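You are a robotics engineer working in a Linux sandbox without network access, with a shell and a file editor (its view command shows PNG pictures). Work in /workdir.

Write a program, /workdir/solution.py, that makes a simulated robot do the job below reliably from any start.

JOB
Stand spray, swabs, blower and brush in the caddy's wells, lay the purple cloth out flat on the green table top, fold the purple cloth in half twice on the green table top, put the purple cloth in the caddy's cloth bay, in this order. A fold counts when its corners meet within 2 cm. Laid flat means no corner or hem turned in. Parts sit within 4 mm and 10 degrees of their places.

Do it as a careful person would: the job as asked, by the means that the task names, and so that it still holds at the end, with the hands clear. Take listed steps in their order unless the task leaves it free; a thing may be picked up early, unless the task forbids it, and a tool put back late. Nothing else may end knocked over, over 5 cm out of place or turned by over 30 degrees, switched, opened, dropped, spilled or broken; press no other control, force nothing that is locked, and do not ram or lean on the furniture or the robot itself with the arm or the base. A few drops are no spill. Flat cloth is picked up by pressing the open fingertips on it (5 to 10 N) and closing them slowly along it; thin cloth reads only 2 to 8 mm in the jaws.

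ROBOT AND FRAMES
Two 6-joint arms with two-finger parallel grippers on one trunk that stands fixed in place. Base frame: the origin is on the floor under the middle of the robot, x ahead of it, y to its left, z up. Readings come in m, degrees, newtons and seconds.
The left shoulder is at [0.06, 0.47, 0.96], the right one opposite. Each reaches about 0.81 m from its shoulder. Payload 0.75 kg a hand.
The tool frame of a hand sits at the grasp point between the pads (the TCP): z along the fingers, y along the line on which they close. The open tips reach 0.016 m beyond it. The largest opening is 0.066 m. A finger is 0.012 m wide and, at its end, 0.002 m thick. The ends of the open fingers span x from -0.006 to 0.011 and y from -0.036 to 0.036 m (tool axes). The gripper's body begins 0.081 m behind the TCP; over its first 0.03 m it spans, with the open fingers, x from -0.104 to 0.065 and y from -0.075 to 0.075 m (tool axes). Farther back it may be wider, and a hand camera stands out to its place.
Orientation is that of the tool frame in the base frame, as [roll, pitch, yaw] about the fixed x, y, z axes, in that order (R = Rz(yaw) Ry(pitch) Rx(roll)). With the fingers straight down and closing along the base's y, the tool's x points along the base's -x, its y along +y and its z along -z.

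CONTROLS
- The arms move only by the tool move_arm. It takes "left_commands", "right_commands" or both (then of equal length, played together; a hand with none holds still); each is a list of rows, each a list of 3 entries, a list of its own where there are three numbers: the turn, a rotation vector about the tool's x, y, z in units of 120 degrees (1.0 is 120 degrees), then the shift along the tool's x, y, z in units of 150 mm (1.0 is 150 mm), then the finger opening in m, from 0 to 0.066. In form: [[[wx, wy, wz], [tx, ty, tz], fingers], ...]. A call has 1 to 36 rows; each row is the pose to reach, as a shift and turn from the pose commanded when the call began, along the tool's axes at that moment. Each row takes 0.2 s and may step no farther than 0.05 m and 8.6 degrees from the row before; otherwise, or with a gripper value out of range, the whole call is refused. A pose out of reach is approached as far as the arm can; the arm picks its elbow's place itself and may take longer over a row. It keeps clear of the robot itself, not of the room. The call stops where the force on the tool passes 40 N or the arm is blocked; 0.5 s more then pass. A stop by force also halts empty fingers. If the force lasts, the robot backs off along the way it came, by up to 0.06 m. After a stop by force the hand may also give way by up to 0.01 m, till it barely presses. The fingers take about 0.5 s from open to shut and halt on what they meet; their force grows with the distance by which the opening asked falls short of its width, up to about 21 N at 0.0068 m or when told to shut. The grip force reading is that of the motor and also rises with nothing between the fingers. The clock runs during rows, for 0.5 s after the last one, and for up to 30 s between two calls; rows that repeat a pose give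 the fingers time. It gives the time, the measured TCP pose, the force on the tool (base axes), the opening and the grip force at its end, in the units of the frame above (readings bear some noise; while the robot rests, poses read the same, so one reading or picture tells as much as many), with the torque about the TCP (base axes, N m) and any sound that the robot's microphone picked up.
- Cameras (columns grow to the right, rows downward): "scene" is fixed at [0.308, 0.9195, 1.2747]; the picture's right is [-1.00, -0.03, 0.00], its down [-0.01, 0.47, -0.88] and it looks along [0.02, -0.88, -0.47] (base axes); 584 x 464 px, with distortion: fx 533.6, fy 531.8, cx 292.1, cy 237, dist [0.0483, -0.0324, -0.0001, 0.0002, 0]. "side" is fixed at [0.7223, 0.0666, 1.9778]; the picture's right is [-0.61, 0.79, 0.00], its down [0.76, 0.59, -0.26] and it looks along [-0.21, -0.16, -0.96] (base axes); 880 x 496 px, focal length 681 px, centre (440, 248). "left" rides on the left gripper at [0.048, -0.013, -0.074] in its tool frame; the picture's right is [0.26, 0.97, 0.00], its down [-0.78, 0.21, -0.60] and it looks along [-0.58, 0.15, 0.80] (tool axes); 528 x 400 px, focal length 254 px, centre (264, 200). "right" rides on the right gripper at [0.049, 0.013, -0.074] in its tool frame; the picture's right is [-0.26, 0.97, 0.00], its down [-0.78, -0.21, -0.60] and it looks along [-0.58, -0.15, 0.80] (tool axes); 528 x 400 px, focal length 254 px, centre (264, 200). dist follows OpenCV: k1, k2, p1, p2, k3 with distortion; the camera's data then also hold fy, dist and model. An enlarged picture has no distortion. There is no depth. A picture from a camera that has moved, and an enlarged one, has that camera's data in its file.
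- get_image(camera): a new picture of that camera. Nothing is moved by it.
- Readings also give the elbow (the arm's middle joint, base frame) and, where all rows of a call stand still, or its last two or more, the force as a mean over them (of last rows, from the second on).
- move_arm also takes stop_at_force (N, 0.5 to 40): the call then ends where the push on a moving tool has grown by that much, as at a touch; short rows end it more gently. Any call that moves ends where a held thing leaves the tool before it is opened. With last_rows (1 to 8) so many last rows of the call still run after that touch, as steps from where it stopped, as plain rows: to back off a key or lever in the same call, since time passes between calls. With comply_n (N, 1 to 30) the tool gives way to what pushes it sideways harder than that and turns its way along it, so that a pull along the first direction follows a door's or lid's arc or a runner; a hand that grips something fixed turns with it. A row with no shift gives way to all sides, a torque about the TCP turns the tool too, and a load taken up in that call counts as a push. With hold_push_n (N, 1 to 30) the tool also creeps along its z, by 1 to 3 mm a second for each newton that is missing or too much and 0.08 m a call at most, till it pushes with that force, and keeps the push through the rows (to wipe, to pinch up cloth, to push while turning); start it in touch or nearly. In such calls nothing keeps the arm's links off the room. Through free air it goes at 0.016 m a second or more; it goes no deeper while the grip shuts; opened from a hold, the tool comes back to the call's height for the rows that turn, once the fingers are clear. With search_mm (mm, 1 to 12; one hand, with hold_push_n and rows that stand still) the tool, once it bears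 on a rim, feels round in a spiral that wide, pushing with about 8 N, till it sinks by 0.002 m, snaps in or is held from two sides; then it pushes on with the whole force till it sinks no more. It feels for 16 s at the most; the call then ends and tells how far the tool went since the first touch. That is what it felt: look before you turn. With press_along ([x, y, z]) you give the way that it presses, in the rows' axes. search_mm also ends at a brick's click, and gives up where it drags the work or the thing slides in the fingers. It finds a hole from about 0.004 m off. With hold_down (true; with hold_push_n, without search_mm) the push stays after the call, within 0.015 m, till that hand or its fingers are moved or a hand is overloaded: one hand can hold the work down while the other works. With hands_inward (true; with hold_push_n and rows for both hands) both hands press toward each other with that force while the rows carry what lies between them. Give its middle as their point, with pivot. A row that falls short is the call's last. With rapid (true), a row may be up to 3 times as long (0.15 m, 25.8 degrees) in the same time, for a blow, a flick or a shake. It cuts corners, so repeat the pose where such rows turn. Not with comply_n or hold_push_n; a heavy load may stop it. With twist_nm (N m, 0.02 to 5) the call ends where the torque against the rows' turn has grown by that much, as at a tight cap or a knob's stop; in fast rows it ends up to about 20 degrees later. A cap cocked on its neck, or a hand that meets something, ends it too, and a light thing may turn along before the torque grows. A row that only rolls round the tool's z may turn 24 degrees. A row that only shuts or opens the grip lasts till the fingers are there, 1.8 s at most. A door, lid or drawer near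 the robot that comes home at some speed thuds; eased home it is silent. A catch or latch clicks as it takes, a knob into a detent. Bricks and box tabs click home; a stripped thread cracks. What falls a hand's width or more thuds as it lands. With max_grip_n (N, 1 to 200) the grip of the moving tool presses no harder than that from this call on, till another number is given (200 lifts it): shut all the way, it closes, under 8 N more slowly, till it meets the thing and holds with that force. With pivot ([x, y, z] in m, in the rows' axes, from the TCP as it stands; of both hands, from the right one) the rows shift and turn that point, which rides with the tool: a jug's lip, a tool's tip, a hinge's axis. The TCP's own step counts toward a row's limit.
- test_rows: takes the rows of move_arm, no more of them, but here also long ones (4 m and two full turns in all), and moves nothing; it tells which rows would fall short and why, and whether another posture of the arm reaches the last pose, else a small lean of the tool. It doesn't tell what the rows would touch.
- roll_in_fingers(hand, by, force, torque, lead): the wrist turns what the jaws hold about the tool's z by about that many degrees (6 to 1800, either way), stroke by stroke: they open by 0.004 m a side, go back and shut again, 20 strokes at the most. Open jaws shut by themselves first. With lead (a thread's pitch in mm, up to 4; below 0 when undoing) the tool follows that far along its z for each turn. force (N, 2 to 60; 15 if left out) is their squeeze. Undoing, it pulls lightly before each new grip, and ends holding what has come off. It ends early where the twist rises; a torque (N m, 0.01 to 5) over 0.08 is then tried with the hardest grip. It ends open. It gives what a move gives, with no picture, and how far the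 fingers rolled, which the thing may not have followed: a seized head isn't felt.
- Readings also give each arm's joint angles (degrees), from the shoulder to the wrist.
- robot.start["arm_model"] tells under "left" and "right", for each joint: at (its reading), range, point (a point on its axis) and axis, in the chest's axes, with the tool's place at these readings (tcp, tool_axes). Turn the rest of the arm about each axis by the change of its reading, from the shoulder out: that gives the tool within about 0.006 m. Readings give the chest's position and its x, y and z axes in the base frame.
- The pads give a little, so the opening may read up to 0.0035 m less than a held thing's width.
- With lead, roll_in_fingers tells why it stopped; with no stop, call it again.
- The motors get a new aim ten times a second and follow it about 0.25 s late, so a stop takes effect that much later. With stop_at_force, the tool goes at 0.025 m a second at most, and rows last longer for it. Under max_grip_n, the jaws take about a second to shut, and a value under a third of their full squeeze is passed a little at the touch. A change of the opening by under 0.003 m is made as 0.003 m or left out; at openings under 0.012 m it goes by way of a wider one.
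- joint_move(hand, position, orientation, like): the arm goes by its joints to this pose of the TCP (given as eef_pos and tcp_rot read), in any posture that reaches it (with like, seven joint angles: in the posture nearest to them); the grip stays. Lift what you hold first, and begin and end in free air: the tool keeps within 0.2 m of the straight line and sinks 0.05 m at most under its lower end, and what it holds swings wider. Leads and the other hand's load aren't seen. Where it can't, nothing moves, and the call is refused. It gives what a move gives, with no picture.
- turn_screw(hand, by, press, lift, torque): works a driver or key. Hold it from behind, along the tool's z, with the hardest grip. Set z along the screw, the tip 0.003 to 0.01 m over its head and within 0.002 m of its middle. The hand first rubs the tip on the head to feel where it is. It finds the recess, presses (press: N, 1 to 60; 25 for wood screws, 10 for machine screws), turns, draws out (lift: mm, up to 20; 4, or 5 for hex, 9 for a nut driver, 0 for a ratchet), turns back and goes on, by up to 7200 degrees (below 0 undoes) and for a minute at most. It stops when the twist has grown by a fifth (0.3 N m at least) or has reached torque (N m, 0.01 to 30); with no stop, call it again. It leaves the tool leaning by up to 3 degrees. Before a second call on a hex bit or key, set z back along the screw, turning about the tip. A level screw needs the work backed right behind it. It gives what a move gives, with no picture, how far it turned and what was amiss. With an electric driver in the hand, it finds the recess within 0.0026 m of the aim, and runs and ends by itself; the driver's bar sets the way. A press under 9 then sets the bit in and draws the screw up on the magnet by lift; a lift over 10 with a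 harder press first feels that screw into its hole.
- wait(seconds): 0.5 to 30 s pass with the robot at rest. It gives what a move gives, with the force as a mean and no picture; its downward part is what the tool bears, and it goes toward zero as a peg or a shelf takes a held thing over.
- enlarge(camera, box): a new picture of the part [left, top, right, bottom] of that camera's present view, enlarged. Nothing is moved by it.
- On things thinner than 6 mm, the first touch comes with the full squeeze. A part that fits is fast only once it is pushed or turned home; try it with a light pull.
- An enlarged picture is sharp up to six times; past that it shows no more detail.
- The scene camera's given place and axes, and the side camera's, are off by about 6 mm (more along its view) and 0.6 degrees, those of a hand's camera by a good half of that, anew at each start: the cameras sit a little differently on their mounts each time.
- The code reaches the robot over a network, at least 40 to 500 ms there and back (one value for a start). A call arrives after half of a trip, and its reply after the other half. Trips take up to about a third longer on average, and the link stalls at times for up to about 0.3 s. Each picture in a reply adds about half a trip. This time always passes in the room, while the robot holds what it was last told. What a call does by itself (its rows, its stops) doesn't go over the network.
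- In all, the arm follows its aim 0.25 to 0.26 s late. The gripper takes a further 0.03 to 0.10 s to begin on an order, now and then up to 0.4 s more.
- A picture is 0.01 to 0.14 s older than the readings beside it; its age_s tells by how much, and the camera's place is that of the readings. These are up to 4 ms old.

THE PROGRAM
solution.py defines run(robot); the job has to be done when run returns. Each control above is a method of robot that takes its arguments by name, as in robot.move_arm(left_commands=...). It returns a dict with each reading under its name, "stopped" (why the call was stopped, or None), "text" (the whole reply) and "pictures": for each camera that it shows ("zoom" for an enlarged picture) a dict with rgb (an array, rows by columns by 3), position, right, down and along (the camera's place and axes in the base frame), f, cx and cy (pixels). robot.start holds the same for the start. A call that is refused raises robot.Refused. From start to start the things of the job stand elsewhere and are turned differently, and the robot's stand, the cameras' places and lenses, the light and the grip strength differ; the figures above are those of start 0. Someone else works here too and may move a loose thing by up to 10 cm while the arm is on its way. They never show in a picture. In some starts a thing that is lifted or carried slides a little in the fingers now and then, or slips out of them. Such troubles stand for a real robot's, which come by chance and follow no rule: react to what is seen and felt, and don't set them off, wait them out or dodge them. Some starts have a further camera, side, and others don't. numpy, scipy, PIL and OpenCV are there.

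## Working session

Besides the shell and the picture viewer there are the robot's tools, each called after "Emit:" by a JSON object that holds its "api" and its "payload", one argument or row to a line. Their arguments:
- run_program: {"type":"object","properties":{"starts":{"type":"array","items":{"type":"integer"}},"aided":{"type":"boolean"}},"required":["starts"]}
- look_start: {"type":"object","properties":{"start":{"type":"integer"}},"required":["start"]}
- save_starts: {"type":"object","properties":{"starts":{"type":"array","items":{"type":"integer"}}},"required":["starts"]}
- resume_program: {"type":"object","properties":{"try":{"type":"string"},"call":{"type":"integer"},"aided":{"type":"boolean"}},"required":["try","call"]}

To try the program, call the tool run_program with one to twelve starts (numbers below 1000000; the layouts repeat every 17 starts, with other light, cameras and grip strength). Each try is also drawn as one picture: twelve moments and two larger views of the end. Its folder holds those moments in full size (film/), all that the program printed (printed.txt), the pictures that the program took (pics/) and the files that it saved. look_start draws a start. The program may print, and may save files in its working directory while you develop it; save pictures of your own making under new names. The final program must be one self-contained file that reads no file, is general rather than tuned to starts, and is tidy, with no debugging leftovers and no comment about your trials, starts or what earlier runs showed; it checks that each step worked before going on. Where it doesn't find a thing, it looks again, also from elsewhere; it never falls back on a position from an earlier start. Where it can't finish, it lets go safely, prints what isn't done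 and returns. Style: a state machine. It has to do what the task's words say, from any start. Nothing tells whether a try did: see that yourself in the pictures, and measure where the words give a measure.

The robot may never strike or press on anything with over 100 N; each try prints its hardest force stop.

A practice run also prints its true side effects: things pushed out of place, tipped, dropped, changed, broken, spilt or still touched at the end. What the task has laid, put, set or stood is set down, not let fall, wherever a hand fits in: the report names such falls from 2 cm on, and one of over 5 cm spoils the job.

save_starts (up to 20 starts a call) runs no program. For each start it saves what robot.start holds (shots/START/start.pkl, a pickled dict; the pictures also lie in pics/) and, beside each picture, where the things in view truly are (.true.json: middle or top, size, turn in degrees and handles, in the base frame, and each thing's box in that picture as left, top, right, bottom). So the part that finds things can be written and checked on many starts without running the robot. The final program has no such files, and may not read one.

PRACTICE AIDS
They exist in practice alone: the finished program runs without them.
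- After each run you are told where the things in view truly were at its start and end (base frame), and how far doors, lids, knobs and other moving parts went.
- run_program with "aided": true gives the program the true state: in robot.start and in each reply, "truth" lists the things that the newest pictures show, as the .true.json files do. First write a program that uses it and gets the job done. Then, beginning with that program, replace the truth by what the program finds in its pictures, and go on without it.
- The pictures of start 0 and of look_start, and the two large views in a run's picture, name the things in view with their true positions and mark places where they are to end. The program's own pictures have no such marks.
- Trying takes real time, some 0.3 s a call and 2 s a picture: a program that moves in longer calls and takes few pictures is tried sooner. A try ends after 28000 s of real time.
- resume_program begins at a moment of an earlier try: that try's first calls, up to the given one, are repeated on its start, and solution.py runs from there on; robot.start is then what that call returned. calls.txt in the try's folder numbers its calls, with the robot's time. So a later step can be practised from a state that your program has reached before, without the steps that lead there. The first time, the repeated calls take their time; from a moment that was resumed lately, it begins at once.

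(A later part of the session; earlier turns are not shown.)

```bash
cd /workdir && cat src/d_stock.py
```

```text
# ------------------------------------------------------------------ standing the things in their wells

class Stocker:
    """Finds the four things, picks them up and seats them."""

    GRIP_Z, BACK_OFF = 0.046, 0.1
    SLANTS = ((15, 0.34), (25, 0.36), (0, 0.34), (35, 0.42), (-15, 0.34))
    PAD = np.array([0.002, 0.0, 0.0])

    def __init__(self, site):
        self.site, self.rig, self.arms, self.things = site, site.rig, site.arms, site.things
        self.seated = []
        self.hand = self.held = None    # the hand that holds a thing, and the thing in that hand's frame
        self.looks = 0                  # how many pictures agree on how it is held

    # ---- looking

    def glance(self, target, asides=(0,)):
        """A slanting picture of a place on the table, by a hand that can get one; else None."""
        target = at(target, TABLE_Z + 0.03)
        for hand in [self.hand] if self.hand else HANDS if target[1] > -0.15 else HANDS[::-1]:
            for aside, (lean, distance) in itertools.product(asides, self.SLANTS):
                pose = self.site.viewpoint(hand, target, self.arms[hand].bearing(target) + aside, lean, distance)
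                if pose.p[0] > 0.15 and self.site.allows(hand, pose):
                    self.site.use(hand)
                    self.site.travel(hand, pose, opening=None if self.hand else OPEN)
                    self.site.views.append(self.site.look(hand))
                    return self.site.views[-1]
        return None

    def notice(self, view):
        """Takes note of the loose things that stand in a picture. Returns their names."""
        names = []
        for name in SHAPES:
            if name not in self.seated:
                known = self.things.get(name)
                thing = Evidence(name, [view]).standing(self.site.table, known and known.foot)
                if thing and (known is None or known.tilt < 1):
                    self.things[name] = thing
                    names.append(name)
        DEV.view("notice", view, caddy=self.site.caddy.place); DEV.things(self.site, names)  # DEV
        return names

    def lookouts(self):
        """Places to look at: first along the near edge, where most can be seen, then all over the table."""
        low, high = self.site.table.low, self.site.table.high
        ys = np.arange(high[1] - 0.1, low[1], -0.17)
        return ([(low[0] + 0.1, y) for y in ys[:4]] + [(low[0] + 0.28, y) for y in ys]
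                + [(low[0] + 0.1, y) for y in ys[4:]] + [(low[0] + 0.04, y - 0.08) for y in ys[:4]])

    def take_stock(self):
        for place in self.lookouts():
            view = self.glance(place)
            if view:
                self.notice(view)
            if len(self.things) == len(SHAPES):
                return

    def seek(self, name, near=None):
        """Looks for a thing until it is found, standing or lying."""
        places = self.lookouts()
        if near is not None:
            places = [near[:2]] + sorted(places, key=lambda place: norm(near[:2] - place))
        self.things.pop(name, None)
        for place in places:
            view = self.glance(place)
            if view is None:
                continue
            self.notice(view)
            guesses = list(filter(None, (self.things.pop(name, None), Evidence(name, [view]).lying(self.site.table))))
            if guesses:
                # from one side alone, a standing thing can look like a lying one
                view = self.glance(guesses[0].along(0.04), (60, -60, 40, -40, 20, -20, 0)) or view
                found = (list(filter(None, map(Evidence(name, [view]).again, guesses)))
                         or [guess for guess in guesses if guess.fit > 2 * Thing.SURE])
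                DEV.view("seek", view, caddy=self.site.caddy.place); DEV.show("   seek", [(round(t.fit, 2), round(t.tilt)) for t in guesses], [(round(t.fit, 2), round(t.tilt)) for t in found])  # DEV
                if found:
                    self.things[name] = max(found, key=lambda thing: thing.fit + 0.15 * (thing.tilt < 1))
                    return self.things[name]
        raise Trouble(f"the {name} was not found")

    def look_for_stray(self, name):
        """Counts a seated thing as loose again if it shows anywhere but in its well."""
        seated = self.things[name]
        self.seated.remove(name)
        with contextlib.suppress(Trouble):
            if norm((self.seek(name, seated.foot).foot - seated.foot)[:2]) > 0.02:
                return
        self.seated.append(name)
        self.things[name] = seated

    def feel_and_see(self):
        """Looks at the held thing. Returns it as it is now, and the picture."""
        if self.arms[self.hand].width < 0.003:
            raise Trouble(f"the {self.held.name} is not in the hand")
        view = self.site.look(self.hand)
        hidden, view.hidden = view.hidden, np.zeros_like(view.hidden)
        found = Evidence(self.held.name, [view]).held(view.hand, self.held.moved(view.hand))
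        if found.fit > 0.5 * Thing.SURE:
            now, ends = found.moved(view.hand.inverse()), np.array([0.0, 0.08])
            slid = np.linalg.norm(now.along(ends) - self.held.along(ends), axis=1).max() > 0.004
            self.looks = 1 if slid else self.looks + 1
            self.held = self.held.blended(now, 1 / min(self.looks, 4))
        thing = self.held.moved(view.hand)
        DEV.view("held", view, caddy=self.site.caddy.place, thing=(found.name, found.foot, found.axis))  # DEV
        DEV.show("   held", round(found.fit, 2), self.looks, (self.held.along(self.GRIP_Z) * 1e3).round(1), self.held.axis.round(3), view.width)  # DEV
        view.hidden = hidden | ndimage.binary_dilation(thing.mask(view), iterations=2)
        return thing, view

    def follow_caddy(self, view, guess=None):
        """Notes how the caddy has shifted, and the seated things with it. Returns whether it was seen."""
        view = copy.copy(view)
        for name in self.things:
            view.hidden = view.hidden | ndimage.binary_dilation(self.things[name].mask(view), iterations=3)
        caddy = (guess or self.site.caddy).refit(view, [name for name in SHAPES if name not in self.seated])
        if caddy:
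            self.site.caddy = caddy
            for name in self.seated:
                self.things[name] = Thing(name, caddy.well(name, Caddy.FLOOR_Z))
        return caddy is not None

    def find_caddy_again(self):
        was = self.site.caddy.pose.p
        for offset in ((0, 0.03), (-0.06, -0.06), (0, 0.12), (0.06, -0.1)):
            view = self.glance(was[:2] + offset)
            caddy = view and Caddy.search([view])
            if caddy and self.follow_caddy(view, caddy) and self.follow_caddy(view):
                DEV.show("   caddy again", self.site.caddy.place)  # DEV
                return
        raise Trouble("the caddy is not to be seen")

    # ---- planning

    def room(self, pose, opening, but=None):
        skin = pose.point(hand_skin(opening))
        return min(self.site.room(skin, but), skin[:, 2].min() - TABLE_Z + 0.005)

    def backed_off(self, pose, by=BACK_OFF):
        return pose.shifted(-by * pose.R[:, 2])

    def within_reach(self, hand, pose):
        return self.site.allows(hand, pose.shifted(-0.008 * UP), pose.shifted(0.07 * UP), self.backed_off(pose))

    def upright_at(self, hand, held, foot):
        """The best pose in which the hand has the held thing upright at `foot`, or None."""
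        opening, bearing, options = 2 * held.shape.r.max() + 0.01, self.arms[hand].bearing(foot), []
        for yaw in np.arange(-165, 166, 15):
            R = spin(bearing + yaw) @ swing(FINGERS_DOWN @ held.axis, UP) @ FINGERS_DOWN
            pose = Pose(foot - R @ held.foot, R)
            room = min(self.room(self.backed_off(pose, by).shifted(0.004 * UP), opening, held.name)
                       for by in (0, 0.03, 0.06))
            if room > 0.003:
                options.append(((yaw / 45) ** 2 + (max(0.014 - room, 0) / 0.004) ** 2, pose))
        options.sort(key=lambda option: option[0])
        return next((pose for _, pose in options if self.within_reach(hand, pose)), None)

    def grasps(self, hand, thing):
        """The grasps of a thing that the hand has room and reach for, the best first."""
        point, options = thing.along(self.GRIP_Z), []
        bearing = self.arms[hand].bearing(point)
        if thing.tilt < 45:
            ways = [(((lean - 10) / 20) ** 2 + (yaw / 60) ** 2, hand_axes(bearing + yaw, lean))
                    for lean in (0, 10, 20, 30, 38) for yaw in np.arange(-105, 106, 15)]
        else:
            foot = heading(-thing.axis)
            ways = [(((lean - 40) / 6) ** 2 + (wrap(yaw - bearing) / 90) ** 2, hand_axes(yaw, lean, foot))
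                    for lean in (46, 40, 34, 28, 15, 0, -15, -30) for yaw in (foot, foot + 180)]
        for cost, R in ways:
            pose = Pose(point - R @ self.PAD, R)
            too_low = TABLE_Z + 0.005 - pose.point(hand_skin(OPEN))[:, 2].min()
            pose = self.backed_off(pose, max(too_low, 0) / -R[2, 2])
            room = min(self.room(self.backed_off(pose, by), OPEN, thing.name) for by in (0, 0.03, 0.06, 0.1))
            if room > 0.006 and too_low < 0.014:
                options.append((cost + (max(0.025 - room, 0) / 0.008) ** 2, pose))
        options.sort(key=lambda option: option[0])
        return (pose for _, pose in options if self.within_reach(hand, pose))

    def free_spots(self, name, near):
        """Bare places on the table that the left hand reaches with ease, the nearest first."""
        table, ring = self.site.table, np.r_[[[0, 0]], 0.045 * direction(np.arange(0, 360, 30)).T]
        xs, ys = (np.arange(low + 0.06, high - 0.06, 0.025) for low, high in zip(table.low, table.high))
        spots = np.array([(x, y) for x in xs for y in ys
                          if 0.3 < norm(self.arms["left"].shoulder[:2] - (x, y)) < 0.585])
        around = np.concatenate([spots[:, None] + ring, np.full((len(spots), len(ring), 1), TABLE_Z)], 2)
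        bare = np.max([view.sample(is_green(view.rgb) & ~view.hidden, around) for view in self.site.views], 0) > 0.5
        rooms = {i: self.site.room(at(spots[i], TABLE_Z + 0.02)[None], name) for i in np.nonzero(bare.all(1))[0]}
        order = sorted(rooms, key=lambda i: norm(spots[i] - near[:2]) + 6 * max(0.1 - rooms[i], 0))
        return [at(spots[i], TABLE_Z) for i in order if rooms[i] > 0.045]

    def fit_to_seat(self, hand, held):
        """The pose in which the thing, held like this, is in its well; None if it cannot be put in so."""
        if hand == "left" and -held.axis[2] > np.cos(np.radians(27)) and abs(held.along(self.GRIP_Z)[0]) < 0.024:
            return self.upright_at(hand, held, self.site.caddy.well(held.name, Caddy.FLOOR_Z))
        return None

    def fit_to_stand(self, hand, held, near):
        """The pose in which the thing, held like this, stands on a free spot; None if there is none."""
        if -held.axis[2] > np.cos(np.radians(64)):
            spots = [spot for spot in self.free_spots(held.name, near) if norm(spot - self.arms[hand].shoulder) < 0.78]
            return next(filter(None, (self.upright_at(hand, held, spot) for spot in spots[:24:2])), None)
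        return None

    def fit_to_lay(self, hand, held, near):
        """The pose in which the thing lies on a free spot, its foot away from the left shoulder; or None."""
        level = swing(FINGERS_DOWN @ held.axis, at(FINGERS_DOWN @ held.axis, 0)) @ FINGERS_DOWN
        for spot in self.free_spots(held.name, near)[:24]:
            R = spin(self.arms["left"].bearing(spot) - heading(-level @ held.axis)) @ level
            pose = Pose(spot + UP * held.shape.radii[6] - R @ held.along(self.GRIP_Z), R)
            if self.site.room(pose.point(held.skin()), held.name) > 0.03 and self.within_reach(hand, pose):
                return pose
        return None

    def plan_pick(self, thing):
        """A hand and a grasp: to seat the thing at once, else to stand it nearer, else to lay it better."""
        purposes = (self.fit_to_seat,
                    lambda hand, held: self.fit_to_stand(hand, held, thing.foot),
                    lambda hand, held: thing.tilt > 45 and self.fit_to_lay(hand, held, thing.foot))
        for purpose in purposes:
            for hand in HANDS:
                tried = set()
                for grasp in self.grasps(hand, thing):
                    held = thing.moved(grasp.inverse())
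                    if round(held.axis[0], 1) not in tried and purpose(hand, held):
                        return hand, grasp
                    tried.add(round(held.axis[0], 1))
        raise Trouble(f"no hand can take the {thing.name}")

    # ---- handling

    def pick(self, hand, name, grasp):
        """Takes a thing with the planned grasp. Returns False if it has meanwhile gone from there."""
        site, arm, thing = self.site, self.arms[hand], self.things[name]
        site.use(hand)
        site.travel(hand, self.backed_off(grasp), opening=OPEN)
        view = site.look(hand)
        self.notice(view)
        found = Evidence(name, [view]).again(thing)
        if found is None:
            return False
        grasp = grasp.shifted(at(found.along(self.GRIP_Z) - thing.along(self.GRIP_Z), 0))
        if min(self.room(self.backed_off(grasp, by), OPEN, name) for by in (0, 0.03, 0.06)) < 0.002:
            return False
        grip = grasp.local(found.along(self.GRIP_Z))
        arm.aim = arm.read
        site.move(hand, self.backed_off(grasp, 0.085), grasp, step=0.025)
        for corrections_left in (2, 1, 0):
            view = site.look(hand)
            found = Evidence(name, [view]).again(found)
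            DEV.view("around", view, caddy=self.site.caddy.place); DEV.show("   around", found and (round(found.fit, 2), (view.hand.local(found.along(self.GRIP_Z)) * 1e3).round(1)))  # DEV
            if found is None:
                site.move(hand, self.backed_off(grasp), step=0.025)
                return False
            miss = found.along(self.GRIP_Z) - view.hand.point(grip)
            if norm(miss) < 0.003 or not corrections_left:
                break
            aim = self.rig.aimed(hand).shifted(miss)
            site.move(hand, self.backed_off(aim, 0.025), aim, step=0.025)
        self.rig.set_fingers({hand: 0.0}, rows=3)
        held = found.moved(arm.pose.inverse())
        self.hand, self.held, self.looks = hand, Thing(name, held.foot * [1, 0, 1], held.axis * [1, 0, 1]), 1
        del self.things[name]
        self.feel_and_see()
        self.lift(0.025)
        return True

    def lift(self, height):
        """Raises the held thing until all of it is this high over the table, even if it slides meanwhile."""
        for _ in range(3):
            here = self.rig.aimed(self.hand)
            short = TABLE_Z + height - self.arms[self.hand].pose.point(self.held.skin())[:, 2].min()
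            if short < 0.008:
                return
            self.site.move(self.hand, self.arms[self.hand].drawn_in(here.shifted(UP * short)), step=0.02)
            self.feel_and_see()

    def carry(self, goal):
        """Brings the hand over a pose, with its load no higher than it has to be."""
        hand, arm = self.hand, self.arms[self.hand]
        skin = np.r_[hand_skin(arm.width), self.held.skin()]

        def raised(pose, height):
            lowest = pose.point(self.held.skin())[:, 2].min()
            return arm.drawn_in(pose.shifted(UP * (TABLE_Z + height - lowest)))

        for height in (0.03, 0.06, 0.09, 0.14):
            ends = raised(self.rig.aimed(hand), height), raised(goal, height)
            swept = [arm.between(*ends, share).point(skin) for share in np.linspace(0, 1, 25)]
            if min(min(self.site.room(points), points[:, 2].min() - TABLE_Z) for points in swept) > 0.02:
                break
        self.lift(height)
        self.site.move(hand, raised(goal, height), step=0.03)

    def aim_at(self, thing, foot):
        """Brings the held thing upright to `foot`; the last bit is always the same way down, against play."""
        upright = swing(thing.axis, UP) if thing.tilt > 1.5 else np.eye(3)
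        here = self.rig.aimed(self.hand)
        pose = Pose(foot - upright @ thing.foot, upright) @ here
        way = [pose.shifted(by) for by in (0.02 * UP + 0.004 * pose.R[:, 1], 0.016 * UP, 0 * UP)]
        if thing.foot[2] < foot[2] + 0.004:
            way.insert(0, here.shifted(0.012 * UP))
        self.site.move(self.hand, *way, step=0.012)

    def press_down(self, depth):
        """Lets the hand sink by so much, or until it bears on something. Returns how far it sank."""
        arm = self.arms[self.hand]
        top = arm.pose.p[2]
        for _ in range(4):
            was = arm.pose.p[2]
            self.rig.send({self.hand: [(arm.aim, 0.0)] * 14}, hold_push_n=3, press_along=(-UP @ arm.aim.R).tolist())
            if top - arm.pose.p[2] > depth or was - arm.pose.p[2] < 0.006:
                break
        return top - arm.pose.p[2]

    def seat(self):
        """Lowers the held thing into its well, watching both. Returns False if it has to be brought anew."""
        name, unseen, misses, aims = self.held.name, 0, 0, 0
        while misses < 5:
            thing, view = self.feel_and_see()
            unseen = 0 if self.follow_caddy(view) else unseen + 1
            well = self.site.caddy.well(name)
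            aim = well + (0, 1.5, -1.5, 3, -3)[misses] * 0.001 * unit(at(well - view.pose.p, 0))
            miss, height = norm((thing.foot - aim)[:2]), thing.foot[2] - well[2]
            DEV.show("   seat", unseen, ((thing.foot - well) * 1e3).round(1), round(thing.tilt, 1), DEV.offset(name))  # DEV
            if unseen > 1 or thing.tilt > 12 or aims > 12:
                self.site.move(self.hand, self.rig.aimed(self.hand).shifted(0.04 * UP), step=0.02)
                if unseen:
                    self.find_caddy_again()
                return False
            if height < 0.009 and thing.tilt < 3 and miss < 0.0008 + 0.00015 * aims:
                sank = self.press_down(height + 0.016)
                DEV.show("   pressed", round(sank * 1e3, 1), round((height - sank) * 1e3, 1), DEV.offset(name))  # DEV
                if height - sank < -0.011:
                    return True
                misses, aims = misses + 1, 0
                self.site.move(self.hand, self.rig.aimed(self.hand).shifted((0.025 + sank) * UP), step=0.012)
            else:
                self.aim_at(thing, aim + 0.004 * UP)
                aims += 1
        return False

    def set_down(self, goal):
        """Puts the held thing on the table, the hand at about this pose."""
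        self.carry(goal)
        standing = abs((goal.R @ self.held.axis)[2]) > 0.8
        foot = goal.point(self.held.foot)
        for _ in range(3 if standing else 0):
            thing, _ = self.feel_and_see()
            if thing.tilt < 3 and thing.foot[2] < TABLE_Z + 0.012:
                break
            self.aim_at(thing, foot + 0.006 * UP)
        self.press_down(0.1)
        self.let_go()

    def let_go(self):
        hand, arm = self.hand, self.arms[self.hand]
        thing = self.held.moved(arm.pose)
        self.rig.set_fingers({hand: 2 * thing.shape.r.max() + 0.012}, rows=3)
        self.hand = self.held = None
        self.things[thing.name] = thing
        self.site.move(hand, arm.drawn_in(self.backed_off(self.rig.aimed(hand), 0.115)), step=0.025)
        self.rig.set_fingers({hand: OPEN})
        arm.aim = arm.read

    def is_seated(self, name, view):
        """Whether the picture shows the thing upright on the floor of its well."""
        self.follow_caddy(view)
        floor = self.site.caddy.well(name, Caddy.FLOOR_Z)
        thing = Evidence(name, [view]).upright([floor[:2]], floor[2])
        DEV.view("seated", view, caddy=self.site.caddy.place); DEV.show("   seated?", round(thing.fit, 2), ((thing.along(0.06) - floor - 0.06 * UP) * 1e3).round(1), round(thing.tilt, 1), DEV.offset(name))  # DEV
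        return thing.fit > 0.75 * Thing.SURE and norm((thing.foot - floor)[:2]) < 0.006
```

```bash
cd /workdir && cat src/c_survey.py; cat /tmp/ed.py; cat dev/t_lean.py; cat dev/sp.py
```

```text
# ------------------------------------------------------------------ getting to know the place

# points on the outside of a gripper, tool frame
HAND_BODY = np.array([[x, y, z] for x, y, z in
                      [(0.065, 0.0, -0.075), (0.03, 0.075, -0.081), (0.03, -0.075, -0.081), (-0.04, 0.075, -0.081),
                       (-0.04, -0.075, -0.081), (-0.104, 0.03, -0.081), (-0.104, -0.03, -0.081),
                       (-0.14, 0.03, -0.14), (-0.14, -0.03, -0.14), (-0.11, 0.0, -0.2), (0.04, 0.0, -0.14),
                       (0.04, 0.0, -0.2)]])


@functools.lru_cache(64)
def hand_skin(opening):
    """Points all over the fingers and the lower side of a gripper, tool frame."""
    back = np.linspace(0, 0.097, 9)
    fingers = [np.c_[x, side * y, 0.016 - back] for side in (-1, 1)
               for x in (-0.006 - 0.15 * back, 0.011 + 0.15 * back)
               for y in (opening / 2 + 0 * back, opening / 2 + 0.003 + 0.36 * back)]
    rail = [(x, y, -0.081) for x in np.linspace(-0.04, 0.03, 5) for y in np.linspace(-0.075, 0.075, 11)]
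    bracket = [(x, y, -0.081) for x in np.linspace(-0.104, -0.055, 4) for y in np.linspace(-0.03, 0.03, 5)]
    camera = [(x, y, -0.068) for x in (0.04, 0.055, 0.068) for y in np.linspace(-0.036, 0.036, 5)]
    return np.concatenate(fingers + [rail, bracket, camera, HAND_BODY])


class Site:
    """What is known of the place, and the free moves within it."""

    SAFE_Z = TABLE_Z + 0.19
    STAND_X, STAND_Z = 0.18, 0.833      # the front and the top of the plate that the arms stand on

    def __init__(self, rig):
        self.rig, self.arms = rig, rig.arms
        self.caddy = self.table = None
        self.plain = {hand: View(rig.start["pictures"][hand]) for hand in HANDS}
        self.fingers = {}
        self.views = []
        self.things = {}
        self.balance = {hand: np.ones(3, np.float32) for hand in HANDS}

    def look(self, hand, around=None):
        """A picture from the hand, enlarged to the given points if there are any."""
        arm = self.arms[hand]
        box = None
        if around is not None:
            pixels = self.plain[hand].placed(arm.camera(arm.q, arm.read @ arm.mount)).project(around)
            size = np.array(self.plain[hand].rgb.shape[1::-1])
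            half = np.clip((np.ptp(pixels, axis=0) / size).max(), 0.2, 1.0) * size / 2
            middle = np.clip((pixels.min(0) + pixels.max(0)) / 2, half, size - half)
            box = np.r_[middle - half, middle + half]
        view = self.rig.look(hand, box)
        view.balance = self.balance[hand]
        if hand in self.fingers:
            fingers = np.uint8(self.fingers[hand])
            if view.width < OPEN - 0.003:
                cv2.fillConvexPoly(fingers, cv2.convexHull(cv2.findNonZero(fingers)), 1)
            scale = view.f / self.plain[hand].f
            shift = view.centre - scale * self.plain[hand].centre
            view.hidden = cv2.warpAffine(fingers, np.c_[scale * np.eye(2), shift],
                                         view.rgb.shape[1::-1], flags=cv2.INTER_NEAREST) > 0
        return view

    def clear_of_walls(self, pose, gap=0.015):
        body = pose.point(HAND_BODY)
        if self.table is None:
            return body[:, 0].max() < self.caddy.pose.p[0] + 0.22
        return body[:, 0].max() < self.table.high[0] - gap and body[:, 1].min() > self.table.low[1] + gap

    def clear_of_stand(self, pose, opening, gap=0.01):
        body = pose.point(hand_skin(opening))
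        return bool(np.all((body[:, 0] > self.STAND_X + gap) | (body[:, 2] > self.STAND_Z + gap)))

    def reaches(self, hand, pose, margin):
        """Whether the arm gets to the pose, with the back of its elbow off the side wall."""
        q = self.arms[hand].posture(pose, margin)
        if q is None or self.table is None:
            return q is not None
        joints = self.arms[hand].chain(q)[1]
        return joints[2, 1] - 0.11 * unit((joints[4] - joints[2])[:2])[1] > self.table.low[1] + 0.02

    def allows(self, hand, *poses, opening=OPEN, margin=3.0):
        return all(self.clear_of_walls(pose) and self.clear_of_stand(pose, opening) and self.reaches(hand, pose, margin)
                   for pose in poses)

    def room(self, points, but=None):
        """How far the points keep from the caddy and from the things."""
        local = self.caddy.pose.local(points)
        tray = np.linalg.norm(np.maximum(abs(local) - [*Caddy.HALF, Caddy.INSERT_Z], 0), axis=1).min()
        return min([tray] + [thing.gap(points) for name, thing in self.things.items() if name != but])

    def move(self, hand, *poses, **options):
        stopped = self.rig.go(hand, *poses, **options)
        if stopped:
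            raise Trouble(f"the {hand} hand was stopped on its way ({stopped})")
        arm = self.arms[hand]
        if norm(arm.read.p - arm.aim.p) > 0.035:
            arm.aim = arm.read
            raise Trouble(f"the {hand} hand did not get where it was sent")

    def unwind(self, hand):
        """Raises a hand whose wrist has flipped over, and turns the wrist back."""
        arm = self.arms[hand]
        if abs(arm.q[3]) > np.radians(100) or arm.q[4] < 0:
            DEV.show("   !! unwind", hand, np.degrees(arm.q).round())  # DEV
            rises = np.arange(0.03, self.SAFE_Z + 0.08 - arm.pose.tip[2], 0.03)
            if len(rises):
                self.rig.send({hand: [(arm.drawn_in(arm.aim.shifted(by * UP)), arm.opening) for by in rises]})
            bearing = arm.bearing(arm.pose.p)
            self.rig.unwind(hand, tip_pose(at(arm.shoulder[:2] + 0.42 * direction(bearing), TABLE_Z + 0.32), hand_axes(bearing)))

    def travel(self, hand, pose, opening=None, height=SAFE_Z, step=0.045):
        """Goes to the pose, by way of a safe height."""
        self.unwind(hand)
        arm, here = self.arms[hand], self.rig.aimed(hand)
        way = []
        if norm(here.tip[:2] - pose.tip[:2]) > 0.03:
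            for end in (here, pose):
                if end.tip[2] < height - 0.01:
                    way.append(arm.drawn_in(end.shifted(UP * (height - end.tip[2]))))
        self.move(hand, *way, pose, opening=opening, step=step)

    def park(self, hand):
        tip = [0.33, 0.44 * np.sign(self.arms[hand].shoulder[1]), TABLE_Z + 0.3]
        if norm(self.arms[hand].pose.tip - tip) > 0.03:
            self.travel(hand, tip_pose(tip, hand_axes(0)), opening=OPEN)

    def use(self, hand):
        """Gets the other hand out of this one's way."""
        self.park("left" if hand == "right" else "right")

    def viewpoint(self, hand, target, yaw, lean, distance):
        """A pose from which the hand's camera shows the target beyond the fingertips."""
        axes = hand_axes(yaw, lean)
        line = unit([-0.3, 0.0, 1.0])
        return Pose(target - axes @ (self.arms[hand].mount.p + distance * line), axes)

    def survey(self):
        """Finds caddy and table, and learns from the caddy how far off the arms' readings are."""
        self.caddy = self.find_caddy()
        sightings, corners = [], {}
        for hand in HANDS:
            self.use(hand)
            views = []
            for pose in self.caddy_viewpoints(hand):
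                self.travel(hand, pose)
                views.append(self.look(hand))
            fingers = finger_pixels(views)
            self.fingers[hand] = ndimage.binary_dilation(fingers, iterations=3)
            corners[hand] = (views[0], finger_corners(self.arms[hand], views[0], fingers))
            green = np.median(np.concatenate([view.rgb[is_green(view.rgb)] for view in views]), axis=0)
            self.balance[hand] = np.float32(TABLE_TINT / green)
            for view in views:
                view.hidden, view.balance = self.fingers[hand], self.balance[hand]
            if hand == "left":
                self.caddy = Caddy.search(views) or self.caddy
            fits = [fit for fit in (self.caddy.align(v, Caddy.WELLS) for v in views) if fit]
            if len(fits) < 4:
                raise Trouble(f"the {hand} camera did not see the caddy well")
            sightings += fits
            self.views += views
        self.caddy = calibrate(self.arms, self.caddy, sightings, corners)
        self.refresh_views()
        fits = [fit for fit in (self.caddy.align(v, Caddy.WELLS, rough=False) for v in self.views) if fit]
        self.caddy = calibrate(self.arms, self.caddy, fits, corners)
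        self.refresh_views()
        DEV.show("calib", len(sightings), len(fits), self.caddy.place)  # DEV
        DEV.show("calib miss", np.array([np.median(abs(m(v.placed(v.arm.camera(v.q, v.read)), self.caddy))) for v, m in fits]))  # DEV
        for tip, yaw in (([0.3, -0.25, 0.36], 10), ([0.3, -0.38, 0.36], -40)):
            self.travel("right", tip_pose(np.add(tip, UP * TABLE_Z), hand_axes(yaw)))
            self.views.append(self.look("right"))
        self.table = Table(self.views, self.caddy)
        [DEV.view("survey", v) for v in self.views]  # DEV
        DEV.show("table", self.table.low, self.table.high)  # DEV

    def refresh_views(self):
        for view in self.views:
            view.pose = view.arm.camera(view.q, view.read)

    def find_caddy(self):
        caddy = Caddy.search(list(self.plain.values()))
        if caddy is None:
            for hand in HANDS:
                self.park(hand)
            height, width = self.rig.start["pictures"]["scene"]["rgb"].shape[:2]
            caddy = Caddy.search([self.rig.look("scene", (0, 0, width, height))])
        if caddy is None:
            raise Trouble("the caddy was not found")
        return caddy

    def caddy_viewpoints(self, hand):
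        """Poses from which the hand sees the caddy, as different from each other as they can be."""
        arm, poses = self.arms[hand], []
        target = self.caddy.pose.p
        for swing in range(-80, 81, 20):
            for lean in (-15, 0, 15, 30, 45):
                for distance in (0.29, 0.35, 0.42, 0.5):
                    pose = self.viewpoint(hand, target, arm.bearing(target) + swing, lean, distance)
                    if (pose.tip[2] > self.SAFE_Z - 0.02 and pose.p[0] > 0.27 and abs(pose.p[1]) < 0.4
                            and pose.p[1] * np.sign(arm.shoulder[1]) > -0.12 and self.allows(hand, pose)):
                        poses.append(pose)
        if len(poses) < 5:
            raise Trouble(f"the {hand} hand cannot get a view of the caddy")
        angles = np.array([arm.solve(pose) for pose in poses]) * [2, 2, 2, 1.5, 1.5, 0.7]
        chosen = [int(np.argmax(np.linalg.norm(angles - angles.mean(0), axis=1)))]
        while len(chosen) < min(8, len(poses)):
            chosen.append(int(np.linalg.norm(angles[:, None] - angles[chosen], axis=2).min(1).argmax()))
        return [poses[i] for i in sorted(chosen)]
def sub(path,old,new,count=1):
    s=open(path).read(); assert old in s,(path,old); open(path,'w').write(s.replace(old,new,count))
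def cut(path,start,end,new):
    s=open(path).read(); i=s.index(start); j=s.index(end,i) if end else len(s); open(path,'w').write(s[:i]+new+s[j:])
a,b,c,d,e,f,g,h,z=['/workdir/src/'+n+'.py' for n in 'a_core b_caddy c_survey d_stock e_clothsight f_cloth g_spread h_fold z_job'.split()]
import sys; sys.path.insert(0,'/workdir/dev')
from t_spread import *
for k in map(int,sys.argv[2:]):
   for ang in eval(sys.argv[1]):
    site=layout(k); fake(site,False); H=ClothHands(site); S=Spreader(H); H.stretch=lambda:.255; H.middle=np.zeros(2)
    print('==== layout',k,ang); o=np.array([S.edge+.03+.13*np.sin(np.radians(abs(ang))),S.wall-.03-.14*np.sin(np.radians(abs(ang)))]); done=[]
    sh,lay,tg=S.shift,S.lay,H.together
    def shift(c,m): sh(c,m); done.append(m)
    def lay2(*a): lay(*a); done.append(None)
    def tg2(pairs,*a,**k):
        for i,h in enumerate(HANDS): print('  ',h[0],' '.join('%3d/%3d:%3.0f'%(p[i].tip[0]*1e3,p[i].tip[2]*1e3-740,np.degrees(np.arctan2(p[i].R[0,2],-p[i].R[2,2]))) for p in pairs),'yaw %.0f'%lean_and_yaw(pairs[-1][i].R)[1])
        tg(pairs,*a,**k)
    S.shift,S.lay,H.together=shift,lay2,tg2; H.slide=lambda h,by,t=0:None; DEV.snap=lambda *a:None
    try:
        for _ in range(4):
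            S.open_out(square(site,o,ang))
            if done[-1] is None: break
            o=o+done[-1][:2]; ang+=done[-1][2]
    except Trouble as e: print('TROUBLE',e)
import sys,re
for r in sys.argv[1:]:
    out=[]; L=open('runs/%s/log.txt'%r).read(); L=L[L.find('\ninspect'):]
    for l in L.splitlines():
        m=re.match(r'   scan (d\d+) area ([\d.]+) (\S*) ?open ([\d.]+)',l)
        if m: out.append('[%s %s/%s%s]'%(m[1][2:],m[2][1:] if m[2][0]=='0' else m[2],m[4].lstrip('0'),'P' if m[3] else ''))
        m=re.match(r'   pair (\S+) q(\S+) (\S+) q(\S+) True',l)
        if m: out.append(m[1]+m[3])
        if l.startswith('   shift'): out.append('sh')
        m=re.match(r'   laid (\w+)',l)
        if m: out.append('LAY'+'o'*(m[1]=='True'))
        if l.startswith('   smoothed'): out.append('sm')
        if l.startswith('trouble'): out.append('!'+l[9:60]+'!')
        if re.match('(fold|stow|fetch|check_wells)',l): out.append(l.split()[0].upper())
    print(r[9:],' '.join(out[:60]))
```

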